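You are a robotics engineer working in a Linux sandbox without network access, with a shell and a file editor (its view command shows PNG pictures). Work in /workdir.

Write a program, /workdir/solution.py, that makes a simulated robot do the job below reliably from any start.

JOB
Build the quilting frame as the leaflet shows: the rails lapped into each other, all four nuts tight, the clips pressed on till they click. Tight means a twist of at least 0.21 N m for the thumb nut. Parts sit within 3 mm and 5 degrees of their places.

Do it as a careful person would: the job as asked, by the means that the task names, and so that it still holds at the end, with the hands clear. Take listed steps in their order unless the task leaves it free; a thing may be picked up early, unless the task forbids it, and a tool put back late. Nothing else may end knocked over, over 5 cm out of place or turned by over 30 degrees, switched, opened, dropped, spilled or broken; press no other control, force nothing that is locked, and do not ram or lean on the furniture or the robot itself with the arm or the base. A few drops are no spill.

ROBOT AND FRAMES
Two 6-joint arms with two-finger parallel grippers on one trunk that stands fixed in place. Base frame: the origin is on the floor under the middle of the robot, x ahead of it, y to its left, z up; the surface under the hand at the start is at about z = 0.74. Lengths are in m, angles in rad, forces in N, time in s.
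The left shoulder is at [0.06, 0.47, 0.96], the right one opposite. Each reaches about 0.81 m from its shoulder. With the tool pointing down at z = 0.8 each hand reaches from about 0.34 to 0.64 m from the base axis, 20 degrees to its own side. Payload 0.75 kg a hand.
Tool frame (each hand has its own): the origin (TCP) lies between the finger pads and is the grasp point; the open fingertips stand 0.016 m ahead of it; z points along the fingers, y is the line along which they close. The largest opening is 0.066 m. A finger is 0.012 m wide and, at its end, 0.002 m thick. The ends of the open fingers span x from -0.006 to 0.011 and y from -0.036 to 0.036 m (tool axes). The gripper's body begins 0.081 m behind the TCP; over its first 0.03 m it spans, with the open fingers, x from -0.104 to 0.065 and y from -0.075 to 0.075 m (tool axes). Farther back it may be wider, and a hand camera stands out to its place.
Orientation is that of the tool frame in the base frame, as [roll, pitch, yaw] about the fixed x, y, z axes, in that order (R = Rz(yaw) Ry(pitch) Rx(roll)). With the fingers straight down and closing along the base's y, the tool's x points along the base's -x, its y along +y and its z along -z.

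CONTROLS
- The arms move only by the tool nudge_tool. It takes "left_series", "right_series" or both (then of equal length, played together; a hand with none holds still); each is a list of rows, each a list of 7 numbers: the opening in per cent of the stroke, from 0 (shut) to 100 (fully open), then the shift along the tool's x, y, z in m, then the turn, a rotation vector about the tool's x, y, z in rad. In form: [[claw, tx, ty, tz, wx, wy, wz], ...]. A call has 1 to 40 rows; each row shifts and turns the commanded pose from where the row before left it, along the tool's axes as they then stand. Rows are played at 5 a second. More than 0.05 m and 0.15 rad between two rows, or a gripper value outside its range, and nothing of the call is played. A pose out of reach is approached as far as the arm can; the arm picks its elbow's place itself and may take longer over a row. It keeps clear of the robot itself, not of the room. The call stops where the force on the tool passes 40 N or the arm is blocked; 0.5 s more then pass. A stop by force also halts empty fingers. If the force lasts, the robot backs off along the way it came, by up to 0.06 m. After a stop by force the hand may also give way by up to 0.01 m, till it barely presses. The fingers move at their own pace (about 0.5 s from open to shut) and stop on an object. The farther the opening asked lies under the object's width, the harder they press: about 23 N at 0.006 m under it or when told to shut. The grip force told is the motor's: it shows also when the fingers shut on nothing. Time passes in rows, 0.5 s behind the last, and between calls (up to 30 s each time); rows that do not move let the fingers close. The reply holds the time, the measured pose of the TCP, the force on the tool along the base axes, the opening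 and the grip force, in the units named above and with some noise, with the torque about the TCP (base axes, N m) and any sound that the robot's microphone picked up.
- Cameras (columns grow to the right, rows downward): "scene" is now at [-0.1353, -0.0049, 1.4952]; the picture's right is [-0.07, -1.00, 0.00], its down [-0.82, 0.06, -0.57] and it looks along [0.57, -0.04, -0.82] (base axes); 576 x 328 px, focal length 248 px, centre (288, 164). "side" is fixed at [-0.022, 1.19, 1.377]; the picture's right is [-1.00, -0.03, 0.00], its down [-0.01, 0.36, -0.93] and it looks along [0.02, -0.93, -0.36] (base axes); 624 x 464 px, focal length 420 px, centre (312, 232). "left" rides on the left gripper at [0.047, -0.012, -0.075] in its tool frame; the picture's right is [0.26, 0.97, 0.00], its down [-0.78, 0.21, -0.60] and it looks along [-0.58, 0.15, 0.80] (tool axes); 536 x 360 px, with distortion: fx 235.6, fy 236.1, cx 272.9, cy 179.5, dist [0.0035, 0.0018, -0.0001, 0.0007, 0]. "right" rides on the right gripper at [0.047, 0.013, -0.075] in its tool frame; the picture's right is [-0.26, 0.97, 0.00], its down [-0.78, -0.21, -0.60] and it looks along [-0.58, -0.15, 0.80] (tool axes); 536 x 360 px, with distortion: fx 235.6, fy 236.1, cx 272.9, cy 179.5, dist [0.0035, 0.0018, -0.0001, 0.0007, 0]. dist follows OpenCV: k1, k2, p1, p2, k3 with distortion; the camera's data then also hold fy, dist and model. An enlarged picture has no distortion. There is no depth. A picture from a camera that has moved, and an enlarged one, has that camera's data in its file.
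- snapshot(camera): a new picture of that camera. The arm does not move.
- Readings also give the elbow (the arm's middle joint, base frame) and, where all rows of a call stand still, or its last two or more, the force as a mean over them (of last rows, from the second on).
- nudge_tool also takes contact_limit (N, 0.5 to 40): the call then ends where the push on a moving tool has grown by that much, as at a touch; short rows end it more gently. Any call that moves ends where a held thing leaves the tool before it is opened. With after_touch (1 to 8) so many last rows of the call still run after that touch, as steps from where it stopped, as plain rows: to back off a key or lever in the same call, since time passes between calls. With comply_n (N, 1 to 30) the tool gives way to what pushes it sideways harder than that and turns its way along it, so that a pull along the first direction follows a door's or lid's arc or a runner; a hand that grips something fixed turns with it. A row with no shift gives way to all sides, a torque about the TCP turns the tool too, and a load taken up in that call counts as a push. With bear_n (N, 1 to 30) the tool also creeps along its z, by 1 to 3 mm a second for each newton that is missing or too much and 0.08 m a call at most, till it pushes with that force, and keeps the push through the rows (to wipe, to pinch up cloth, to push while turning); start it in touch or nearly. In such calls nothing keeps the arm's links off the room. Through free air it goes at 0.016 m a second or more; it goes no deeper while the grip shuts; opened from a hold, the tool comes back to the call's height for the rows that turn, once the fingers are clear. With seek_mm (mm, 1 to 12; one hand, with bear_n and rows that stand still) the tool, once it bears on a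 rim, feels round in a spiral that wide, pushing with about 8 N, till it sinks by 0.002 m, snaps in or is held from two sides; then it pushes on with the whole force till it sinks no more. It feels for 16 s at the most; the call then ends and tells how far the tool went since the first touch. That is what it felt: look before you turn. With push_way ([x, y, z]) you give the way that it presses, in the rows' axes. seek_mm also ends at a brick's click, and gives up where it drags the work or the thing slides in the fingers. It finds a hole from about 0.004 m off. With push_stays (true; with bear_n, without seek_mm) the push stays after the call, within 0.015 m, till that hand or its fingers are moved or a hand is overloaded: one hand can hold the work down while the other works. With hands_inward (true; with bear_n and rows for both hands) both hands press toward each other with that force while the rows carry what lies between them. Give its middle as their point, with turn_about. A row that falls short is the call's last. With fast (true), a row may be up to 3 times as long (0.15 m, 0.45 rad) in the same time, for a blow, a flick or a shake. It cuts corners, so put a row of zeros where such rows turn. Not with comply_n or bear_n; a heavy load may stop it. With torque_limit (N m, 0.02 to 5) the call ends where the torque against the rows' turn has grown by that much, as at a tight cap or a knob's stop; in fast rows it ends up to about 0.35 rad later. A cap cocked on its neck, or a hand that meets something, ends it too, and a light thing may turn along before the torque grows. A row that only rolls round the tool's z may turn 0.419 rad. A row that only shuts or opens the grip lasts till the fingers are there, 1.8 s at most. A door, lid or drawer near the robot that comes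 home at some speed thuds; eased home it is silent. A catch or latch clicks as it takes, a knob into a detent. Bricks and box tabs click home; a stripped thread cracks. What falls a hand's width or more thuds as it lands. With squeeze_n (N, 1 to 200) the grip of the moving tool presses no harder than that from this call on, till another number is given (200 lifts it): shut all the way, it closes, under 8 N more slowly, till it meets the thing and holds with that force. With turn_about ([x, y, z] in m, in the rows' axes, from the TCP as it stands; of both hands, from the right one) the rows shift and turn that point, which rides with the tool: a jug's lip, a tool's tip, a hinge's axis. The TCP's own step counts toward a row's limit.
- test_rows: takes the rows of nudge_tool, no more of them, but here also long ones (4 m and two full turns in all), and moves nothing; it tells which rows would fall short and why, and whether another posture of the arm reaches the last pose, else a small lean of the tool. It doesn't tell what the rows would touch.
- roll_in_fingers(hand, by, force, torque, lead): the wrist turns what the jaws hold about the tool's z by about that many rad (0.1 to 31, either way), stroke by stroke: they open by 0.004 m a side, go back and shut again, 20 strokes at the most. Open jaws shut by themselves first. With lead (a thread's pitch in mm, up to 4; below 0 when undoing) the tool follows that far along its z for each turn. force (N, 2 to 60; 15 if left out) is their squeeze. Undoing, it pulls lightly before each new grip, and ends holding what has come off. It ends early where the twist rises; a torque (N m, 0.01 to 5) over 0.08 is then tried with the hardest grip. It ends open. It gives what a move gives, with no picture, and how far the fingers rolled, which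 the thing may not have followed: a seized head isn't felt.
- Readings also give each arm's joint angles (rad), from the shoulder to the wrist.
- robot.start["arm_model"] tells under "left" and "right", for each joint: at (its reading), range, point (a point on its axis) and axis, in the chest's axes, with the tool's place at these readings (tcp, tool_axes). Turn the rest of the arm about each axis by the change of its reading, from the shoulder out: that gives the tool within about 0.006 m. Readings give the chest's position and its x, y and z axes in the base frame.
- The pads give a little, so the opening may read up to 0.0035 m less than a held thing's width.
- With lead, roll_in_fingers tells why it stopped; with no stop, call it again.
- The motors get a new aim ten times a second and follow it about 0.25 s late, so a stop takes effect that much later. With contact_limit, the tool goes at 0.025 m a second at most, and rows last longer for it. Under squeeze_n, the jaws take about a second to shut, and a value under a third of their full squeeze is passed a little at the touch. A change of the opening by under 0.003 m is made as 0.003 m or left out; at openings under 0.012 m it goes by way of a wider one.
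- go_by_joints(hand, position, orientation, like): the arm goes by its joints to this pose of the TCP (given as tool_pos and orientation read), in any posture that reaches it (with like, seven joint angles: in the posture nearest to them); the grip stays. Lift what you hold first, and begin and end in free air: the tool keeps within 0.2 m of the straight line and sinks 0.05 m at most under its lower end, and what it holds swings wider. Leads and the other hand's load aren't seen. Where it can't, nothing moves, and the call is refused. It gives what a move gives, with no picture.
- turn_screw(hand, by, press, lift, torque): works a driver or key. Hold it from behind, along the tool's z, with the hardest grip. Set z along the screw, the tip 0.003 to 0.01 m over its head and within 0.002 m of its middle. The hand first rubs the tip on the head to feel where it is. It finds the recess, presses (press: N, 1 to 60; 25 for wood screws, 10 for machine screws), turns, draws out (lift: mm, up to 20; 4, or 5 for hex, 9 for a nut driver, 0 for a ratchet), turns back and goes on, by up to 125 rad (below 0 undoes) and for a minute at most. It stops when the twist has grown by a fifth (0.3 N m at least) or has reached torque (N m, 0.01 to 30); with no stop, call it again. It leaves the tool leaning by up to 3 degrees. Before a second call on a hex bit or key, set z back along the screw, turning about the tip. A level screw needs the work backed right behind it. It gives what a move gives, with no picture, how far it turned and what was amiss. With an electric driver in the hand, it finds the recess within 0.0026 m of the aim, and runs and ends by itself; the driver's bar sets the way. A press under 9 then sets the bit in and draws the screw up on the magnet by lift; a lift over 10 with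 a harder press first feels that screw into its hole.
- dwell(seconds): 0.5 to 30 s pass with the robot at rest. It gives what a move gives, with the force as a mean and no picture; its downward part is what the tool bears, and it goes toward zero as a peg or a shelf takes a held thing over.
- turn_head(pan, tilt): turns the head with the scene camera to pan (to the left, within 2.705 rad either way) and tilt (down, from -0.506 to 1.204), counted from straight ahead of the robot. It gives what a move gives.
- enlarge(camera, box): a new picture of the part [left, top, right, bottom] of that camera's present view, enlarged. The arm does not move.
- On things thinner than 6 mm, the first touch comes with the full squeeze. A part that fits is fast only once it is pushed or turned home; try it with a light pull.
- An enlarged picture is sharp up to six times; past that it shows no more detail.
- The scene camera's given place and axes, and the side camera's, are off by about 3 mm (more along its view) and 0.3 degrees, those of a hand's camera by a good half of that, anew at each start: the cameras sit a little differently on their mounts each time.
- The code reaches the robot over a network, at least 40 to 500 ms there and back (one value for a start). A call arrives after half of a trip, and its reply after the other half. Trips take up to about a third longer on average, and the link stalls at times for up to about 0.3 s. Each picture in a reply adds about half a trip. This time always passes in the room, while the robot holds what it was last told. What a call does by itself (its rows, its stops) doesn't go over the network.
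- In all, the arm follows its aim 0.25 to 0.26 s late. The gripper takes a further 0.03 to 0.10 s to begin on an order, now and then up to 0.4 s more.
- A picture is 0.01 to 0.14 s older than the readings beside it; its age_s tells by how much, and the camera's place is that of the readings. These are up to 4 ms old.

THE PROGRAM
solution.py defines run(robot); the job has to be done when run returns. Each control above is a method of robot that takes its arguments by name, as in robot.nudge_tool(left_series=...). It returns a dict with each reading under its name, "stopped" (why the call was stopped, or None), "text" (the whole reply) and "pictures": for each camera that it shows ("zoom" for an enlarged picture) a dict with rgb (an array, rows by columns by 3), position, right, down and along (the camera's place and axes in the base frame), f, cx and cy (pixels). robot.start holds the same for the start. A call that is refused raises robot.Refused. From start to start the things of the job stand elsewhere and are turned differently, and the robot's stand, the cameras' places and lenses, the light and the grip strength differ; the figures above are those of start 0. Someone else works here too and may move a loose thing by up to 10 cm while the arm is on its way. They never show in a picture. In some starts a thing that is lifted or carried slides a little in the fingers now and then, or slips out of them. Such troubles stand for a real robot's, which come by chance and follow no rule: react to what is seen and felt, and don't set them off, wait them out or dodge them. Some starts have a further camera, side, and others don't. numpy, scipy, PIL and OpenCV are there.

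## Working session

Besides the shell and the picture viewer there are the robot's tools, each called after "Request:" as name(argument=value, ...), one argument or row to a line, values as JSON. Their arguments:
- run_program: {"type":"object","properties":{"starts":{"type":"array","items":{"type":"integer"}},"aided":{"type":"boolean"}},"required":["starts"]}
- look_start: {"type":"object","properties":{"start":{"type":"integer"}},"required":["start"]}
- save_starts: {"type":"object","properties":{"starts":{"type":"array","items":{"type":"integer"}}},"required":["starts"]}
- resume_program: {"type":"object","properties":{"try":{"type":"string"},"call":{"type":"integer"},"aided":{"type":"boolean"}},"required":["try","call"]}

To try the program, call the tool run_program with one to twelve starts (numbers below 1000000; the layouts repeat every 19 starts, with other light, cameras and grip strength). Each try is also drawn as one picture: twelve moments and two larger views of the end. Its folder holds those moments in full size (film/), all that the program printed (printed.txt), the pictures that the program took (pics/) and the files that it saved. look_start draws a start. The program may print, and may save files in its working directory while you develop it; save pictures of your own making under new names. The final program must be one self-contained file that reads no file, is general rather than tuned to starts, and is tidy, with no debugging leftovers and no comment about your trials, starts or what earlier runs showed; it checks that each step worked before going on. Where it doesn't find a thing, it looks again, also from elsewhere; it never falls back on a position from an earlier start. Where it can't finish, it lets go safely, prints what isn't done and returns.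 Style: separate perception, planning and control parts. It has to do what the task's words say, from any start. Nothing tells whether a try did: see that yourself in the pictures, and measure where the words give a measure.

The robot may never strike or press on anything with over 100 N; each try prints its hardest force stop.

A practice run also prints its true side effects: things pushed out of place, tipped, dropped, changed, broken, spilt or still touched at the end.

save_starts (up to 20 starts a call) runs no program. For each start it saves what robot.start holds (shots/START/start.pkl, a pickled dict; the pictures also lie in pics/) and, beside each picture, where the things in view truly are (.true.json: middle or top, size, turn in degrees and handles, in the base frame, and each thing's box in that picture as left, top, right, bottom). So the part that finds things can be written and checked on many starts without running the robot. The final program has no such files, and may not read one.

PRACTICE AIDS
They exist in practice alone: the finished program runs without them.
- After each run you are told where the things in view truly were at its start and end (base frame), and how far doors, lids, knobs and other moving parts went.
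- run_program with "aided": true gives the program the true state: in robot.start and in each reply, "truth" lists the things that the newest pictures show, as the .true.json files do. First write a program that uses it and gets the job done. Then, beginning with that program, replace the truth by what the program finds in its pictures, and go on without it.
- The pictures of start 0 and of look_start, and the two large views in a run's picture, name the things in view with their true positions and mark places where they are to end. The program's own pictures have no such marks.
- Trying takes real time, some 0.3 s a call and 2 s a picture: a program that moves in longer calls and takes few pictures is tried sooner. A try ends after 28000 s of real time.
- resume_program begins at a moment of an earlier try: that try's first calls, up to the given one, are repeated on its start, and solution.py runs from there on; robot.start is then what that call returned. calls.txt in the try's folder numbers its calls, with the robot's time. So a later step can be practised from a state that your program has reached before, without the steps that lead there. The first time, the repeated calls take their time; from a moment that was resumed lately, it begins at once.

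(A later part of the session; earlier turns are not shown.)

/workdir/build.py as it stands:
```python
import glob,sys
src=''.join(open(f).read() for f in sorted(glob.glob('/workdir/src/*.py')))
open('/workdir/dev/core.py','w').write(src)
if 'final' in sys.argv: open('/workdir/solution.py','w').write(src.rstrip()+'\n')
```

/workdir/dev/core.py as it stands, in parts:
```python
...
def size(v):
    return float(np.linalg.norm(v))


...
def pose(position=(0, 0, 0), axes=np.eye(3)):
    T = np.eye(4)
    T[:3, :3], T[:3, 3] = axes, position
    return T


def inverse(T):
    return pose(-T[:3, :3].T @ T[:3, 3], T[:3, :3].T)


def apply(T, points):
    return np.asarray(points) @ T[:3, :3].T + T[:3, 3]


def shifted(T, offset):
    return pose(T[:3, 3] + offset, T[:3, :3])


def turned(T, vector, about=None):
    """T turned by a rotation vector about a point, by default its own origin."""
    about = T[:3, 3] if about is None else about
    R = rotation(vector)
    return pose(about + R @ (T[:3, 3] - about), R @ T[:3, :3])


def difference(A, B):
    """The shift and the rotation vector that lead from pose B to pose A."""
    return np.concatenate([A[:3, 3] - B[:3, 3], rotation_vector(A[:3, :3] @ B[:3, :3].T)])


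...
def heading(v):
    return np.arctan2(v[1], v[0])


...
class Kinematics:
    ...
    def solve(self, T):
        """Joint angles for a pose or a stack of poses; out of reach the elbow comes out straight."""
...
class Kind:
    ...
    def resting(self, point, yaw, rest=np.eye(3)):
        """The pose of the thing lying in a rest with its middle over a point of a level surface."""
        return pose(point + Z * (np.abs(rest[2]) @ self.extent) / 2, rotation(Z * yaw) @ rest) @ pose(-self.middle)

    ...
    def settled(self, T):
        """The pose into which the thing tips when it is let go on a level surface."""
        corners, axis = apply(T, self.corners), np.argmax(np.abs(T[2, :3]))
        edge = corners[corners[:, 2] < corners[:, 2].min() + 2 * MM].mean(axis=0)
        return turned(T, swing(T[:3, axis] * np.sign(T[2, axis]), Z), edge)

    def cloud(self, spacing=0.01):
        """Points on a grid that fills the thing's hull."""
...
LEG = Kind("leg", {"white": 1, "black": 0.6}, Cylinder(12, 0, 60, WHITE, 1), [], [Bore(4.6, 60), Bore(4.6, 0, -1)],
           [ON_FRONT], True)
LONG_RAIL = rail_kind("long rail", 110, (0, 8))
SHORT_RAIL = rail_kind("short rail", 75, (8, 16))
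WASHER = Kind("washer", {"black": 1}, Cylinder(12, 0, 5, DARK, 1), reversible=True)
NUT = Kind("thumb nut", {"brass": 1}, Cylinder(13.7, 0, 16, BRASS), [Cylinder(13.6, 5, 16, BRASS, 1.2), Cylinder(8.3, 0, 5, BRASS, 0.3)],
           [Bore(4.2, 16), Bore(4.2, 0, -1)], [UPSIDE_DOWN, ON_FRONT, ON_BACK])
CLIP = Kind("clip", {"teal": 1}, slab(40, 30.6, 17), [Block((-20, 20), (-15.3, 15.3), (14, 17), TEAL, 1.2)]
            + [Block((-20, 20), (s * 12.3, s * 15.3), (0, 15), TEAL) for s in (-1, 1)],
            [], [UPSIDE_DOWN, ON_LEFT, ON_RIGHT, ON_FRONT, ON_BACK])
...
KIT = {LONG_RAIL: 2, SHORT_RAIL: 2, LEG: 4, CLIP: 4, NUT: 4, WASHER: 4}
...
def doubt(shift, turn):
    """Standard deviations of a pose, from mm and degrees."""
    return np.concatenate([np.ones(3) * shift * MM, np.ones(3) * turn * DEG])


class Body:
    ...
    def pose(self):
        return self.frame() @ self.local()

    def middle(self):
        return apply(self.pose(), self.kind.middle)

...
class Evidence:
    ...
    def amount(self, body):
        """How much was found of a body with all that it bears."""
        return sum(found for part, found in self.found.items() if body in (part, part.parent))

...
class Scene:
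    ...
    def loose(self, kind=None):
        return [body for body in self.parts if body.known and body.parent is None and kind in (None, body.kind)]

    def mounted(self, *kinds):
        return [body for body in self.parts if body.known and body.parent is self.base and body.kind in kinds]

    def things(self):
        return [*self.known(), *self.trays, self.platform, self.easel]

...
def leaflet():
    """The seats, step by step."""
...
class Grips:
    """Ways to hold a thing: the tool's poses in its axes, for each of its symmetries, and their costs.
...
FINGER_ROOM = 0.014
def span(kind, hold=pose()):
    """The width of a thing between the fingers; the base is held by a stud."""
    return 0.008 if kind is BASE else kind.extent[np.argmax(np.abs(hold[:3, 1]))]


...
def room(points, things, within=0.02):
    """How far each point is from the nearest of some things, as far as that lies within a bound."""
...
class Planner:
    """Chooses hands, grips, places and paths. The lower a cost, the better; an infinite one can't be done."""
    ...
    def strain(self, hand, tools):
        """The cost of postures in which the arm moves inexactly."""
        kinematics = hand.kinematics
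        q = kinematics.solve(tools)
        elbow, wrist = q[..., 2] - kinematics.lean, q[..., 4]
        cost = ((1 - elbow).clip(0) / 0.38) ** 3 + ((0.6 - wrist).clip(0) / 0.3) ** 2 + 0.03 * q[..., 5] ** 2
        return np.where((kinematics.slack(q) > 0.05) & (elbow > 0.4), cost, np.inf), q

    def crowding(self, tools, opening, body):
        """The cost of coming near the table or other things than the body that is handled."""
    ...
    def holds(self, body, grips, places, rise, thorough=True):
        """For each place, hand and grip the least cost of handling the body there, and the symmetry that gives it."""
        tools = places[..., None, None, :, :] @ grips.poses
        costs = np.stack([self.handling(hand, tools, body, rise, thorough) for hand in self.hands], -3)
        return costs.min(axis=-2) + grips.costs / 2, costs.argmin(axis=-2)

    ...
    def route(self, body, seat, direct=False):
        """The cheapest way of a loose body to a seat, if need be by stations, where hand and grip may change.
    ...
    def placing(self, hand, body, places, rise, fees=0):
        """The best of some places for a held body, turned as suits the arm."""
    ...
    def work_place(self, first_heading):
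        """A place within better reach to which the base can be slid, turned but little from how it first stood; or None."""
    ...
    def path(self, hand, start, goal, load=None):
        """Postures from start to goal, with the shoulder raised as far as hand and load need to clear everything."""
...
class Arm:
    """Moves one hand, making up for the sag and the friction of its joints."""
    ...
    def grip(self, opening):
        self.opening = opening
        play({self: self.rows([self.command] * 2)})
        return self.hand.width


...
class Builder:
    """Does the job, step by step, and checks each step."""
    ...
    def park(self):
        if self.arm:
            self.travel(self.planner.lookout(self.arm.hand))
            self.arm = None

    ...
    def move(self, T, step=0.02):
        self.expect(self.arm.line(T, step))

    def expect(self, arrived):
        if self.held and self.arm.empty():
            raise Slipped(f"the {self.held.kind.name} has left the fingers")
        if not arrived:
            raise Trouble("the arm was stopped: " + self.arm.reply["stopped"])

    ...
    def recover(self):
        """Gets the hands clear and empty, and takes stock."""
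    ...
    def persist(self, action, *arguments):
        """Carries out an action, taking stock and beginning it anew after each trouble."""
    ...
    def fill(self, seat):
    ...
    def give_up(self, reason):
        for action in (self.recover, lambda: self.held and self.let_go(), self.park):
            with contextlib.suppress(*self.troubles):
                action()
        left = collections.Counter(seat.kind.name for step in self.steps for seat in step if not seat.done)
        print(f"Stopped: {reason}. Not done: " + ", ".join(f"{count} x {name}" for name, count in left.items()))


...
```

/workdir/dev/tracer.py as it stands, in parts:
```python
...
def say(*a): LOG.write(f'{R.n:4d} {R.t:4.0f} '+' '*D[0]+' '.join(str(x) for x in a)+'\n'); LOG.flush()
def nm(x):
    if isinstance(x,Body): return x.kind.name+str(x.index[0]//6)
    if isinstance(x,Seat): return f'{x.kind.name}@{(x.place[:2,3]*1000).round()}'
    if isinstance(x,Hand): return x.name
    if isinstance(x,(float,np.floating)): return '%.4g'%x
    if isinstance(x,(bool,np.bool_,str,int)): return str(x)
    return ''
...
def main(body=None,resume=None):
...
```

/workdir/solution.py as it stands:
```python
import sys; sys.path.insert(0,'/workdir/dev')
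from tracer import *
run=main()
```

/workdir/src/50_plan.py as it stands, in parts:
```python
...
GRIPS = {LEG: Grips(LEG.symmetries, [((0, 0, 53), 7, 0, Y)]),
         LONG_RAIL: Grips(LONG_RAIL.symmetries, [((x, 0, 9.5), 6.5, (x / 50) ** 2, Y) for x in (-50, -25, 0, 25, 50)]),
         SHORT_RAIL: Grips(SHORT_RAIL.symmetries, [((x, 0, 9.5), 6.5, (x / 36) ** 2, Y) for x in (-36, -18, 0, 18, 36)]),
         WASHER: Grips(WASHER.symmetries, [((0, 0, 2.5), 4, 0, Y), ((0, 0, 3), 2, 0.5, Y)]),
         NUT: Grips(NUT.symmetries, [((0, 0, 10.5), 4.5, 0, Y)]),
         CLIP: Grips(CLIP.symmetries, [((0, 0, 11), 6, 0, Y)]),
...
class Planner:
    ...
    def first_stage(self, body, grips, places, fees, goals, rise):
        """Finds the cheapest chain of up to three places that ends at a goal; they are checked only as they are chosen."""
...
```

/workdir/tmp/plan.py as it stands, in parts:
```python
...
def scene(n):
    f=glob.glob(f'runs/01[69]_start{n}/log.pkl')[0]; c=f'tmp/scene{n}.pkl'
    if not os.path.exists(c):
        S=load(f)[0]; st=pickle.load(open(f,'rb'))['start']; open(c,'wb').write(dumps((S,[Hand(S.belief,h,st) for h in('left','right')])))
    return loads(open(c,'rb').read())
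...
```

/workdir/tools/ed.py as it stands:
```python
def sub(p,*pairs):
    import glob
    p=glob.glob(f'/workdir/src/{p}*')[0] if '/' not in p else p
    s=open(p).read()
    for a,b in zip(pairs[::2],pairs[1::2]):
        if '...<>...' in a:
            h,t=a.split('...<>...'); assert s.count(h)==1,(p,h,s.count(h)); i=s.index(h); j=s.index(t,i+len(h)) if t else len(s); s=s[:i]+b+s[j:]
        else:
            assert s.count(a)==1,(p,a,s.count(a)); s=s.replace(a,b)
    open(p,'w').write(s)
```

```bash
cd /workdir && cat > tmp/right.py <<'EOF'
import sys; sys.path.insert(0,'tmp')
from plan import *
import resource
rng=np.random.default_rng(int(sys.argv[1]))
def wt(T): return int(round(np.arctan2(-T[2,0],-T[2,2])/DEG))
for n in sys.argv[1:]:
    S,H=scene(n); P=Planner(S,H); y0=heading(S.base.pose()[:3,0])
    T=P.work_place(y0)
    if T is not None: S.base.put(T,doubt(1,1))
    for step in leaflet():
        kind=step[0].kind
        for R in kind.rests[1:]*(3 if kind is LEG else 1):
            seat=step[rng.integers(len(step))]; b=S.loose(kind)[0]; home=b.pose()
            while True:
                p=home[:3,3]+rng.normal(0,.06,3)*[1,1,0]; S.lay(b,kind.resting(p,rng.uniform(0,6.3),R),1,1)
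                if room(apply(b.pose(),kind.cloud())+Z*.002,[t for t in S.things() if t is not b]).min()>0.001: break
            t0=time.time(); out=''
            for k in range(6):
                c,h,hold,st=P.route(b,seat); out+=f' {c:.1f}{h.name[0].upper()}{wt(b.pose()@hold)}'
                if st is None or c==np.inf: break
                b.put(h.pose()@inverse(hold),doubt(1,1),h); pl=P.placing(h,b,st,.04)
                out+=f'>{wt(pl@hold)}(up{pl[2,2]:.1f})'; b.put(kind.settled(pl),doubt(1,1))
            print(n,kind.name,R[2].round().astype(int),out,'%.1fs'%(time.time()-t0),flush=True); b.put(home,doubt(1,1))
        for seat in step: S.loose(kind)[0].put(S.base.pose()@seat.place,doubt(1,1),S.base)
print(resource.getrusage(0).ru_maxrss//1000)
EOF
timeout 500 python3 tmp/right.py 16 0
```

```text
Traceback (most recent call last):
  File "/workdir/tmp/right.py", line 7, in <module>
    S,H=scene(n); P=Planner(S,H); y0=heading(S.base.pose()[:3,0])
        ~~~~~^^^
  File "/workdir/tmp/plan.py", line 6, in scene
    S=load(f)[0]; st=pickle.load(open(f,'rb'))['start']; open(c,'wb').write(dumps((S,[Hand(S.belief,h,st) for h in('left','right')])))
      ~~~~^^^
  File "/workdir/tmp/s.py", line 12, in load
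    S.survey(V); return S,V,th
    ~~~~~~~~^^^
  File "/workdir/dev/core.py", line 1111, in survey
    self.search(views, fallen=not fresh)
    ~~~~~~~~~~~^^^^^^^^^^^^^^^^^^^^^^^^^
  File "/workdir/dev/core.py", line 1124, in search
    if missing and self.confirm(missing[-1], poses, views, needed):
                   ~~~~~~~~~~~~^^^^^^^^^^^^^^^^^^^^^^^^^^^^^^^^^^^
  File "/workdir/dev/core.py", line 1148, in confirm
    self.lay(body, T, 3, 6 * min(1, 0.08 / body.kind.extent[0]), view.eye)
    ~~~~~~~~^^^^^^^^^^^^^^^^^^^^^^^^^^^^^^^^^^^^^^^^^^^^^^^^^^^^^^^^^^^^^^
  File "/workdir/dev/core.py", line 1036, in lay
    levels = [TABLE] if body is self.base else [self.levels(points, margin=margin) for margin in (-0.004, 0.004)]
                                                ~~~~~~~~~~~^^^^^^^^^^^^^^^^^^^^^^^
  File "/workdir/dev/core.py", line 1024, in levels
    for thing in [*self.trays, *[self.base] * self.base.known, *more]:
                                ~~~~~~~~~~~~^~~~~~~~~~~~~~~~~
TypeError: can't multiply sequence by non-int of type 'numpy.bool'
```

```bash
cd /workdir && python3 - <<'EOF'
import sys; sys.path.insert(0,'tools')
from ed import sub
sub('35_','return self.amount(body) / sought if sought else unseen','return float(self.amount(body) / sought) if sought else unseen')
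EOF
python3 build.py; (python3 tmp/plan.py 0 4 16 10 2>&1 | tail -12; timeout 450 python3 tmp/right.py 16 0)
```

```text
0: 21.5 drag [20, 0] [-0.08 -0.  ] turn 9 -> 4.8 maxR 0.64
    | le 0.4R35 0.0R10 0.0R10 0.0R0 | lo 3.2L28(0.43,-0.06,20)R-12 0.5L35 | sh 4.2L28(0.37,-0.07,96)R20 0.3L28 | wa 0.4R28 0.1R10 0.0R0 0.0R0 | th 0.4R28~r41x13 0.0R10~r0x25 0.0R10~r0x25 0.0R0~r0x25 | cl 0.3R-25 0.3R-25 0.0R0 0.1R0 16s
4: 157.1 drag [20, -12] [-0.09 -0.08] turn -12 -> 16.3 maxR 0.70
    | le 1.0R46 0.2R20 0.1R20 0.3R28 | lo 3.3L20(0.40,-0.04,20)R10 0.6L20 | sh 4.7L20(0.40,-0.04,96)R46 0.3L20 | wa 0.9R41 0.1R20 0.0R10 0.0R0 | th 0.8R46~l46x9 0.1R20~r35x17 0.1R10~l0x25 0.2R20~r0x25 | cl 2.7R35 1.8R-25 0.0R0 0.2R0 15s
16: 103.5 drag [-12, 0] [-0.09 -0.07] turn -15 -> 15.1 maxR 0.70
    | le 1.0R51 0.2R20 0.1R20 0.3R28 | lo 2.9L10(0.38,0.00,20)R10 0.1L10 | sh 1.9L46 0.3L0 | wa 0.9R46 0.1R20 0.1R10 0.0R0 | th 0.9R46~l28x13 0.1R20~r28x17 0.1R10~l0x25 0.0R0~r0x25 | cl 1.7R35 2.2R35 0.0R0 0.5R20 14s
10: 133.1 drag [10, 10] [-0.13 -0.03] turn 12 -> 14.4 maxR 0.70
    | le 1.1R51 0.2R28 0.3R28 0.4R35 | lo 1.8L35 0.1L20 | sh 3.1L20(0.42,-0.00,19)R20 0.1L10 | wa 1.0R46 0.3R28 0.0R10 0.0R0 | th 0.9R46~l28x17 0.2R28~l0x25 0.0R10~r10x25 0.0R10~r0x25 | cl 3.8R10(0.42,-0.03,19)L20 0.8R-25 0.0R10 0.0R0 16s
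16 leg [-1  0  0]  1.3R-39 0.1s
16 leg [-1  0  0]  1.4R-34 0.1s
16 leg [-1  0  0]  2.1R-34 0.1s
16 long rail [ 0  0 -1]  infL155 0.8s
16 long rail [ 0 -1  0]  16.3L30>30(up0.0) 12.0L0>0(up0.7) 3.0L-25>-25(up1.0) 0.2R20 15.6s
16 long rail [0 1 0]  12.2L0>0(up0.7) 0.2L0 7.1s
16 short rail [ 0  0 -1]  infL155 0.9s
16 short rail [ 0 -1  0]  12.2L0>0(up0.7) 0.0L10 6.2s
16 short rail [0 1 0]  infL-25 0.9s
16 thumb nut [ 0  0 -1]  6.8R45>-45(up0.0) 0.7R-44 3.1s
16 thumb nut [-1  0  0]  0.6R-39 0.1s
16 thumb nut [1 0 0]  0.7R-34 0.1s
16 clip [ 0  0 -1]  6.4R-30>60(up0.0) 2.2R-44 2.0s
16 clip [ 0 -1  0]  4.3R-30>25(up0.8) 2.2R28 1.6s
16 clip [0 1 0]  3.6R-45>45(up1.0) 0.1R10 1.0s
16 clip [-1  0  0]  5.8R15>15(up0.0) 2.2R-44 1.9s
16 clip [1 0 0]  3.1R-45>45(up1.0) 0.1R0 1.0s
0 leg [-1  0  0]  1.2R-34 0.1s
0 leg [-1  0  0]  1.0R-34 0.0s
0 leg [-1  0  0]  2.8R-34 0.1s
0 long rail [ 0  0 -1]  infL155 0.8s
0 long rail [ 0 -1  0]  14.4L-15>-15(up0.7) 0.7L35 8.9s
0 long rail [0 1 0]  infL-25 0.8s
0 short rail [ 0  0 -1]  infL155 0.8s
0 short rail [ 0 -1  0]  9.2L-30>-30(up0.7) 0.5L20 5.7s
0 short rail [0 1 0]  7.0L0>0(up0.7) 4.1L28>28(up1.0) 0.2R20 4.7s
0 thumb nut [ 0  0 -1]  20.7R-30>60(up0.0) 0.6L-62 2.3s
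0 thumb nut [-1  0  0]  1.9R-34 0.0s
0 thumb nut [1 0 0]  4.2R0>65(up0.9) 0.1R20 0.2s
0 clip [ 0  0 -1]  7.6R45>-45(up0.0) 3.8R15>-37(up0.8) 0.1R0 4.3s
0 clip [ 0 -1  0]  7.0R-15>-15(up0.0) 3.6R-45>45(up1.0) infL-25 5.3s
0 clip [0 1 0]  4.3R-15>40(up0.8) infL-25 2.2s
0 clip [-1  0  0]  2.0R-44 0.0s
0 clip [1 0 0]  5.8R0>0(up0.0) 2.1R-44 2.7s
141
```

```bash
cd /workdir && grep -c "places\[:, :3, 3\] + Z \* 0.08" src/50_plan.py; python3 - <<'EOF'
import sys; sys.path.insert(0,'tools')
from ed import sub
sub('50_','''        chosen = random.choice(np.argsort(fees)''','''        fees += 20 * (0.08 - room(places[:, :3, 3] + Z * 0.09, [self.scene.base, *self.scene.mounted(*KIT)], 0.08))
        chosen = random.choice(np.argsort(fees)''',
'''            return self.first_stage(body, GRIPS[kind], np.vstack([goal, places]), fees, fees == 0, rise)
''','''            stage = self.first_stage(body, GRIPS[kind], np.vstack([goal, places]), fees, fees == 0, rise)
            if stage[0] < 12:
                return stage
''')
EOF
python3 build.py; timeout 450 python3 tmp/right.py 0 4 | grep -v rail
```

```text
0
0 leg [-1  0  0]  4.6R-44 0.3s
0 leg [-1  0  0]  0.9R-34 0.1s
0 leg [-1  0  0]  5.7R0>0(up0.0) 0.6R-49 2.2s
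0 thumb nut [ 0  0 -1]  6.8R15>-75(up0.0) 2.0R-34 0.6s
0 thumb nut [-1  0  0]  4.1R15>-50(up0.9) 0.4R28 0.4s
0 thumb nut [1 0 0]  0.6R-44 0.0s
0 clip [ 0  0 -1]  9.3R-30>60(up0.0) 3.6L-45>45(up1.0) 3.3L30>30(up1.0) 3.3L30>30(up1.0) 3.3L30>30(up1.0) 3.3L30>30(up1.0) 9.4s
0 clip [ 0 -1  0]  4.3R-30>25(up0.8) 0.0R0 1.2s
0 clip [0 1 0]  4.2R-30>25(up0.8) 0.3R20 1.2s
0 clip [-1  0  0]  3.3R-45>45(up1.0) 0.0R0 1.0s
0 clip [1 0 0]  3.5R-49 1.0s
4 leg [-1  0  0]  infL-115 0.1s
4 leg [-1  0  0]  10.4R-30>-30(up0.0) 2.8R-44 0.5s
4 leg [-1  0  0]  infL-115 0.1s
4 thumb nut [ 0  0 -1]  6.9R-15>75(up0.0) 0.8R-34 2.2s
4 thumb nut [-1  0  0]  0.7R-34 0.1s
4 thumb nut [1 0 0]  1.6R-39 0.1s
4 clip [ 0  0 -1]  8.4R-30>60(up0.0) 4.0R0>52(up0.8) 1.4R41 2.7s
4 clip [ 0 -1  0]  4.3R-15>40(up0.8) 1.6R41 1.2s
4 clip [0 1 0]  3.7R-45>45(up1.0) 1.3R35 0.8s
4 clip [-1  0  0]  3.7R45>-45(up1.0) 1.2R35 1.2s
4 clip [1 0 0]  7.0R-30>-30(up0.0) 4.0R0>52(up0.8) 0.2R20 2.6s
141
```

```bash
cd /workdir && python3 - <<'EOF'
import sys; sys.path.insert(0,'tools')
from ed import sub
sub('tmp/right.py',"            print(n,kind.name,R[2]","""            if c==np.inf or k==5:
                G=GRIPS[kind]; out+=f' at {b.middle()} yaw {heading(b.pose()[:3,2]+b.pose()[:3,0])/DEG:.0f} seat {seat.place[:2,3]} end {P.holds(b,G,shifted(S.base.pose()@seat.place,Z*.004),seat.entry+.015)[0].round(1)} start {P.holds(b,G,b.pose(),.04)[0].round(1)} rough {P.holds(b,ALL_ROUND[kind],b.pose(),.04,False)[0].min():.1f}'
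            if 'rail' not in kind.name: print(n,kind.name,R[2]""","flush=True); b.put(home,doubt(1,1))","flush=True)\n            b.put(home,doubt(1,1))")
EOF
timeout 450 python3 tmp/right.py 0 4 | grep -A2 " at "
```

```text
0 clip [ 0  0 -1]  9.3R-30>60(up0.0) 3.6L-45>45(up1.0) 3.3L30>30(up1.0) 3.3L30>30(up1.0) 3.3L30>30(up1.0) 3.3L30>30(up1.0) at [0.6  0.15 0.76] yaw 82 seat [0.   0.07] end [[0.9 inf inf inf 2.5 0.6 0.6 inf inf inf inf]
 [0.2 0.4 inf 0.6 0.2 0.2 0.6 inf inf inf inf]] start [[inf inf inf inf inf inf inf inf inf inf inf]
 [inf inf inf inf inf inf inf inf inf inf inf]] rough 0.4 9.3s
--
4 leg [-1  0  0]  infL-115 at [ 0.78 -0.36  0.75] yaw 113 seat [0.11 0.07] end [[inf inf inf inf inf inf 2.8 0.7 0.6 0.7 0.5]
 [inf inf inf inf inf inf inf 1.1 0.6 0.6 0.6]] start [[inf inf inf inf inf inf inf inf inf inf inf]
 [inf inf inf inf inf inf inf inf inf inf inf]] rough inf 0.1s
--
4 leg [-1  0  0]  infL-115 at [ 0.69 -0.1   0.75] yaw -60 seat [ 0.11 -0.07] end [[inf inf inf inf inf inf inf inf inf inf inf]
 [0.3 1.5 inf 2.9 0.1 0.1 0.2 0.3 0.3 0.4 0.5]] start [[inf inf inf inf inf inf inf inf inf inf inf]
 [inf inf inf inf inf inf inf inf inf inf inf]] rough inf 0.1s
```

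```bash
cd /workdir && python3 - <<'EOF'
import sys; sys.path.insert(0,'tools')
from ed import sub
sub('50_','''        chosen = random.choice(np.argsort(fees)''','''        fees += self.rough_holds(body, GRIPS[kind], places).min(axis=1)
        chosen = random.choice(np.argsort(fees)''',
'''        costs = np.vstack([self.holds(body, grips, places[k:k + 30], 0, False)[0] for k in range(0, len(places), 30)])
        costs, checked = costs.reshape(len(places), -1), np.zeros(len(places), bool)
''','''        costs, checked = self.rough_holds(body, grips, places), np.zeros(len(places), bool)
''','''    def best_hold(self, body):''','''    def rough_holds(self, body, grips, places):
        """For each of many places the costs of all holds, regardless of what is in the way."""
        costs = [self.holds(body, grips, places[k:k + 30], 0, False)[0] for k in range(0, len(places), 30)]
        return np.vstack(costs).reshape(len(places), -1)

    def best_hold(self, body):''',
"LEG: [((0, 0, z), 6, 0, Y) for z in (8, 52)],","LEG: [((0, 0, 8), 6, 0, Y), ((0, 0, 52), 6, 0, Y), ((0, 0, 30), 7, 3, Z)],")
sub('70_','max(span(body.kind, hold) + FINGER_ROOM, 0.034))):','np.clip(span(body.kind, hold) + FINGER_ROOM, 0.034, Arm.STROKE))):')
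EOF
python3 build.py; timeout 450 python3 tmp/right.py 0 4 | cut -c1-130 | grep -v "^ "
```

```text
0 leg [-1  0  0]  4.6R-44 1.6s
0 leg [-1  0  0]  0.9R-34 0.1s
0 leg [-1  0  0]  5.7R0>0(up0.0) 0.7R-39 1.9s
0 thumb nut [ 0  0 -1]  7.2R15>-75(up0.0) 0.7R-39 0.8s
0 thumb nut [-1  0  0]  4.1R15>-50(up0.9) 0.4R28 0.5s
0 thumb nut [1 0 0]  0.6R-44 0.1s
0 clip [ 0  0 -1]  8.4R-30>60(up0.0) 4.4R15>-40(up0.8) 0.4R20 3.4s
0 clip [ 0 -1  0]  4.3R-30>25(up0.8) 0.0R0 1.5s
0 clip [0 1 0]  4.1R-45>45(up1.0) 0.4R20 1.4s
0 clip [-1  0  0]  3.3R-45>45(up1.0) 0.0R0 1.1s
0 clip [1 0 0]  3.5R-49 1.3s
4 leg [-1  0  0]  infL-115 at [ 0.78 -0.36  0.75] yaw 113 seat [0.11 0.07] end [[inf inf inf inf inf inf 2.8 0.7 0.6 0.7 0.5]
4 leg [-1  0  0]  10.7R-30>-30(up0.0) 2.5R-34 1.9s
4 leg [-1  0  0]  infL-115 at [ 0.69 -0.1   0.75] yaw -60 seat [ 0.11 -0.07] end [[inf inf inf inf inf inf inf inf inf inf inf]
4 thumb nut [ 0  0 -1]  7.1R-15>75(up0.0) 0.6R-39 0.6s
4 thumb nut [-1  0  0]  0.7R-34 0.1s
4 thumb nut [1 0 0]  1.6R-39 0.1s
4 clip [ 0  0 -1]  8.3R-30>60(up0.0) 3.9R-15>37(up0.8) 1.4R41 4.0s
4 clip [ 0 -1  0]  4.4R-15>40(up0.8) 1.9R41 1.3s
4 clip [0 1 0]  3.7R-45>45(up1.0) 1.6R28 0.9s
4 clip [-1  0  0]  3.7R45>-45(up1.0) 1.2R35 1.4s
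4 clip [1 0 0]  6.5R30>30(up0.0) 1.2R-49 1.7s
141
```

```bash
cd /workdir && python3 - <<'EOF'
import sys; sys.path.insert(0,'tools')
from ed import sub
sub('50_',"ALL_ROUND = {...<>...FINGER_ROOM = 0.014",'''RAIL_SPOTS = [((0, 0, 8), 5, 0, Y), ((0, 0, 8), 3, 0, Z), ((0, 0, 8), 3, 0, -Z)]
ALL_ROUND = {kind: Grips(CLIP.symmetries, spots, range(0, 360, 15)) for kind, spots in {
    LEG: [((0, 0, 8), 6, 0, Y), ((0, 0, 52), 6, 0, Y), ((0, 0, 30), 7, 3, Z), ((0, 0, 30), 7, 3, -Z)],
    LONG_RAIL: RAIL_SPOTS,
    SHORT_RAIL: RAIL_SPOTS,
    WASHER: [((0, 0, 2.5), 3, 0, Y)],
    NUT: [((0, 0, 9), 5, 0, Y)],
    CLIP: [((0, 0, 8.5), 5, 0, Y), ((0, -11, 13), 5, 0.5, X), ((0, 11, 13), 5, 0.5, X)]}.items()}
''')
sub('tmp/right.py',"if 'rail' not in kind.name: print","print")
EOF
python3 build.py; timeout 450 python3 tmp/right.py 0 4 | cut -c1-130 | grep -v "^ " | grep "leg\|rail"
cat > solution.py <<'EOF'
import sys; sys.path.insert(0,'/workdir/dev')
from tracer import *
from drops import body
run=main(body)
EOF
cat > dev/drops.py <<'EOF'
"""practice: let parts fall on purpose to exercise the recovery; only one nut is tightened"""
from tracer import *
import tracer
def body(B,R):
    n=int(os.getcwd().split('start')[-1]); rng=np.random.default_rng(n)
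    todo=[[LEG,NUT],[NUT,CLIP],[LEG,CLIP],[WASHER,CLIP],[SHORT_RAIL,NUT],[LEG,LONG_RAIL]][n%6]
    pick=Builder.pick
    def p(s,b,hand,hold):
        pick(s,b,hand,hold)
        if b.kind in todo:
            todo.remove(b.kind); big=b.kind.extent[0]>.1
            Ts=[turned(shifted(hand.pose(),Z*rng.uniform(.03,.06)),hand.pose()[:3,:3]@[rng.normal(0,.2 if big else .5),rng.normal(0,.1 if big or b.kind is LEG else .9),0]) for _ in range(40)]
            Ts=[T for T in Ts if s.planner.strain(hand,T)[0]<2 and np.abs(hand.kinematics.solve(T)-hand.q).max()<1.6 and s.planner.crowding(T[None],.066,b)[0]<.1]
            if Ts: s.move(max(Ts[:3],key=lambda T:size(difference(T,hand.pose())[3:])))
            tracer.say('DROP',nm(b)); s.arm.grip(.06); s.arm.grip(0); s.expect(True)
    Builder.pick=p
    tighten=Builder.tighten; count=[0]
    def t(s,seat):
        if not count[0]: tighten(s,seat); count[0]=1
    Builder.tighten=t
    B.persist(B.get_bearings); B.persist(B.bring_base_near,heading(B.base.pose()[:3,0])); bad=[]
    for step in B.steps:
        for seat in sorted(step,key=B.planner.ease):
            t0=R.t
            for a in range(5):
                try:
                    if a or B.held: B.recover()
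                    B.fill(seat); break
                except B.troubles as e:
                    tracer.say('CAUGHT',e)
                    if R.t-t0>350: break
            if not seat.done:
                bad.append(nm(seat))
                if seat.kind in (LEG,LONG_RAIL,SHORT_RAIL) or len(bad)>1: B.give_up(bad); return
                with contextlib.suppress(Trouble): B.recover()
                break
    B.park(); print('BUILT',bad); tracer.say('BUILT',bad)
EOF
```

```text
0 leg [-1  0  0]  4.6R-44 2.3s
0 leg [-1  0  0]  0.9R-34 0.1s
0 leg [-1  0  0]  5.7R0>0(up0.0) 0.7R-39 2.3s
0 long rail [ 0  0 -1]  infL155 at [0.58 0.05 0.75] yaw -175 seat [ 0.   -0.07] end [[inf inf inf inf inf inf inf inf inf inf inf 
0 long rail [ 0 -1  0]  infL-25 at [ 0.65 -0.01  0.75] yaw 100 seat [0.   0.07] end [[inf inf inf 2.3 0.8 0.6 0.7 0.8 0.8 0.9 1.  
0 long rail [0 1 0]  infL-25 at [0.69 0.02 0.75] yaw 25 seat [ 0.   -0.07] end [[inf inf inf inf inf inf inf inf inf inf inf inf i
0 short rail [ 0  0 -1]  infL155 at [0.6  0.36 0.75] yaw 159 seat [0.11 0.  ] end [[inf inf inf inf inf inf inf inf inf inf inf in
0 short rail [ 0 -1  0]  10.2L15>15(up0.7) 4.1L28>28(up1.0) 0.2R20 8.4s
0 short rail [0 1 0]  8.4L0>0(up0.7) 0.5L20 6.1s
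4 leg [-1  0  0]  infL-115 at [ 0.78 -0.36  0.75] yaw 113 seat [0.11 0.07] end [[inf inf inf inf inf inf 2.8 0.7 0.6 0.7 0.5]
4 leg [-1  0  0]  10.7R-30>-30(up0.0) 2.5R-34 2.2s
4 leg [-1  0  0]  infL-115 at [ 0.69 -0.1   0.75] yaw -60 seat [ 0.11 -0.07] end [[inf inf inf inf inf inf inf inf inf inf inf]
4 long rail [ 0  0 -1]  infL155 at [0.61 0.16 0.75] yaw -11 seat [0.   0.07] end [[4.2 inf inf 1.  0.6 0.6 0.7 0.8 0.8 0.9 1.  1.3
4 long rail [ 0 -1  0]  14.6L0>0(up0.7) 3.4L20>20(up1.0) 0.1R10 9.1s
4 long rail [0 1 0]  14.2L0>0(up0.7) 3.3L20>20(up1.0) 0.1R10 8.2s
4 short rail [ 0  0 -1]  infL155 at [0.54 0.28 0.76] yaw 159 seat [-0.11  0.  ] end [[1.1 inf inf 0.6 0.6 0.6 0.7 0.9 1.5 2.4 5.1 
4 short rail [ 0 -1  0]  19.4L0>0(up0.7) 4.8L20>20(up1.0) 1.0R46 6.8s
4 short rail [0 1 0]  14.1L0>0(up0.7) 0.4L20 5.6s
```

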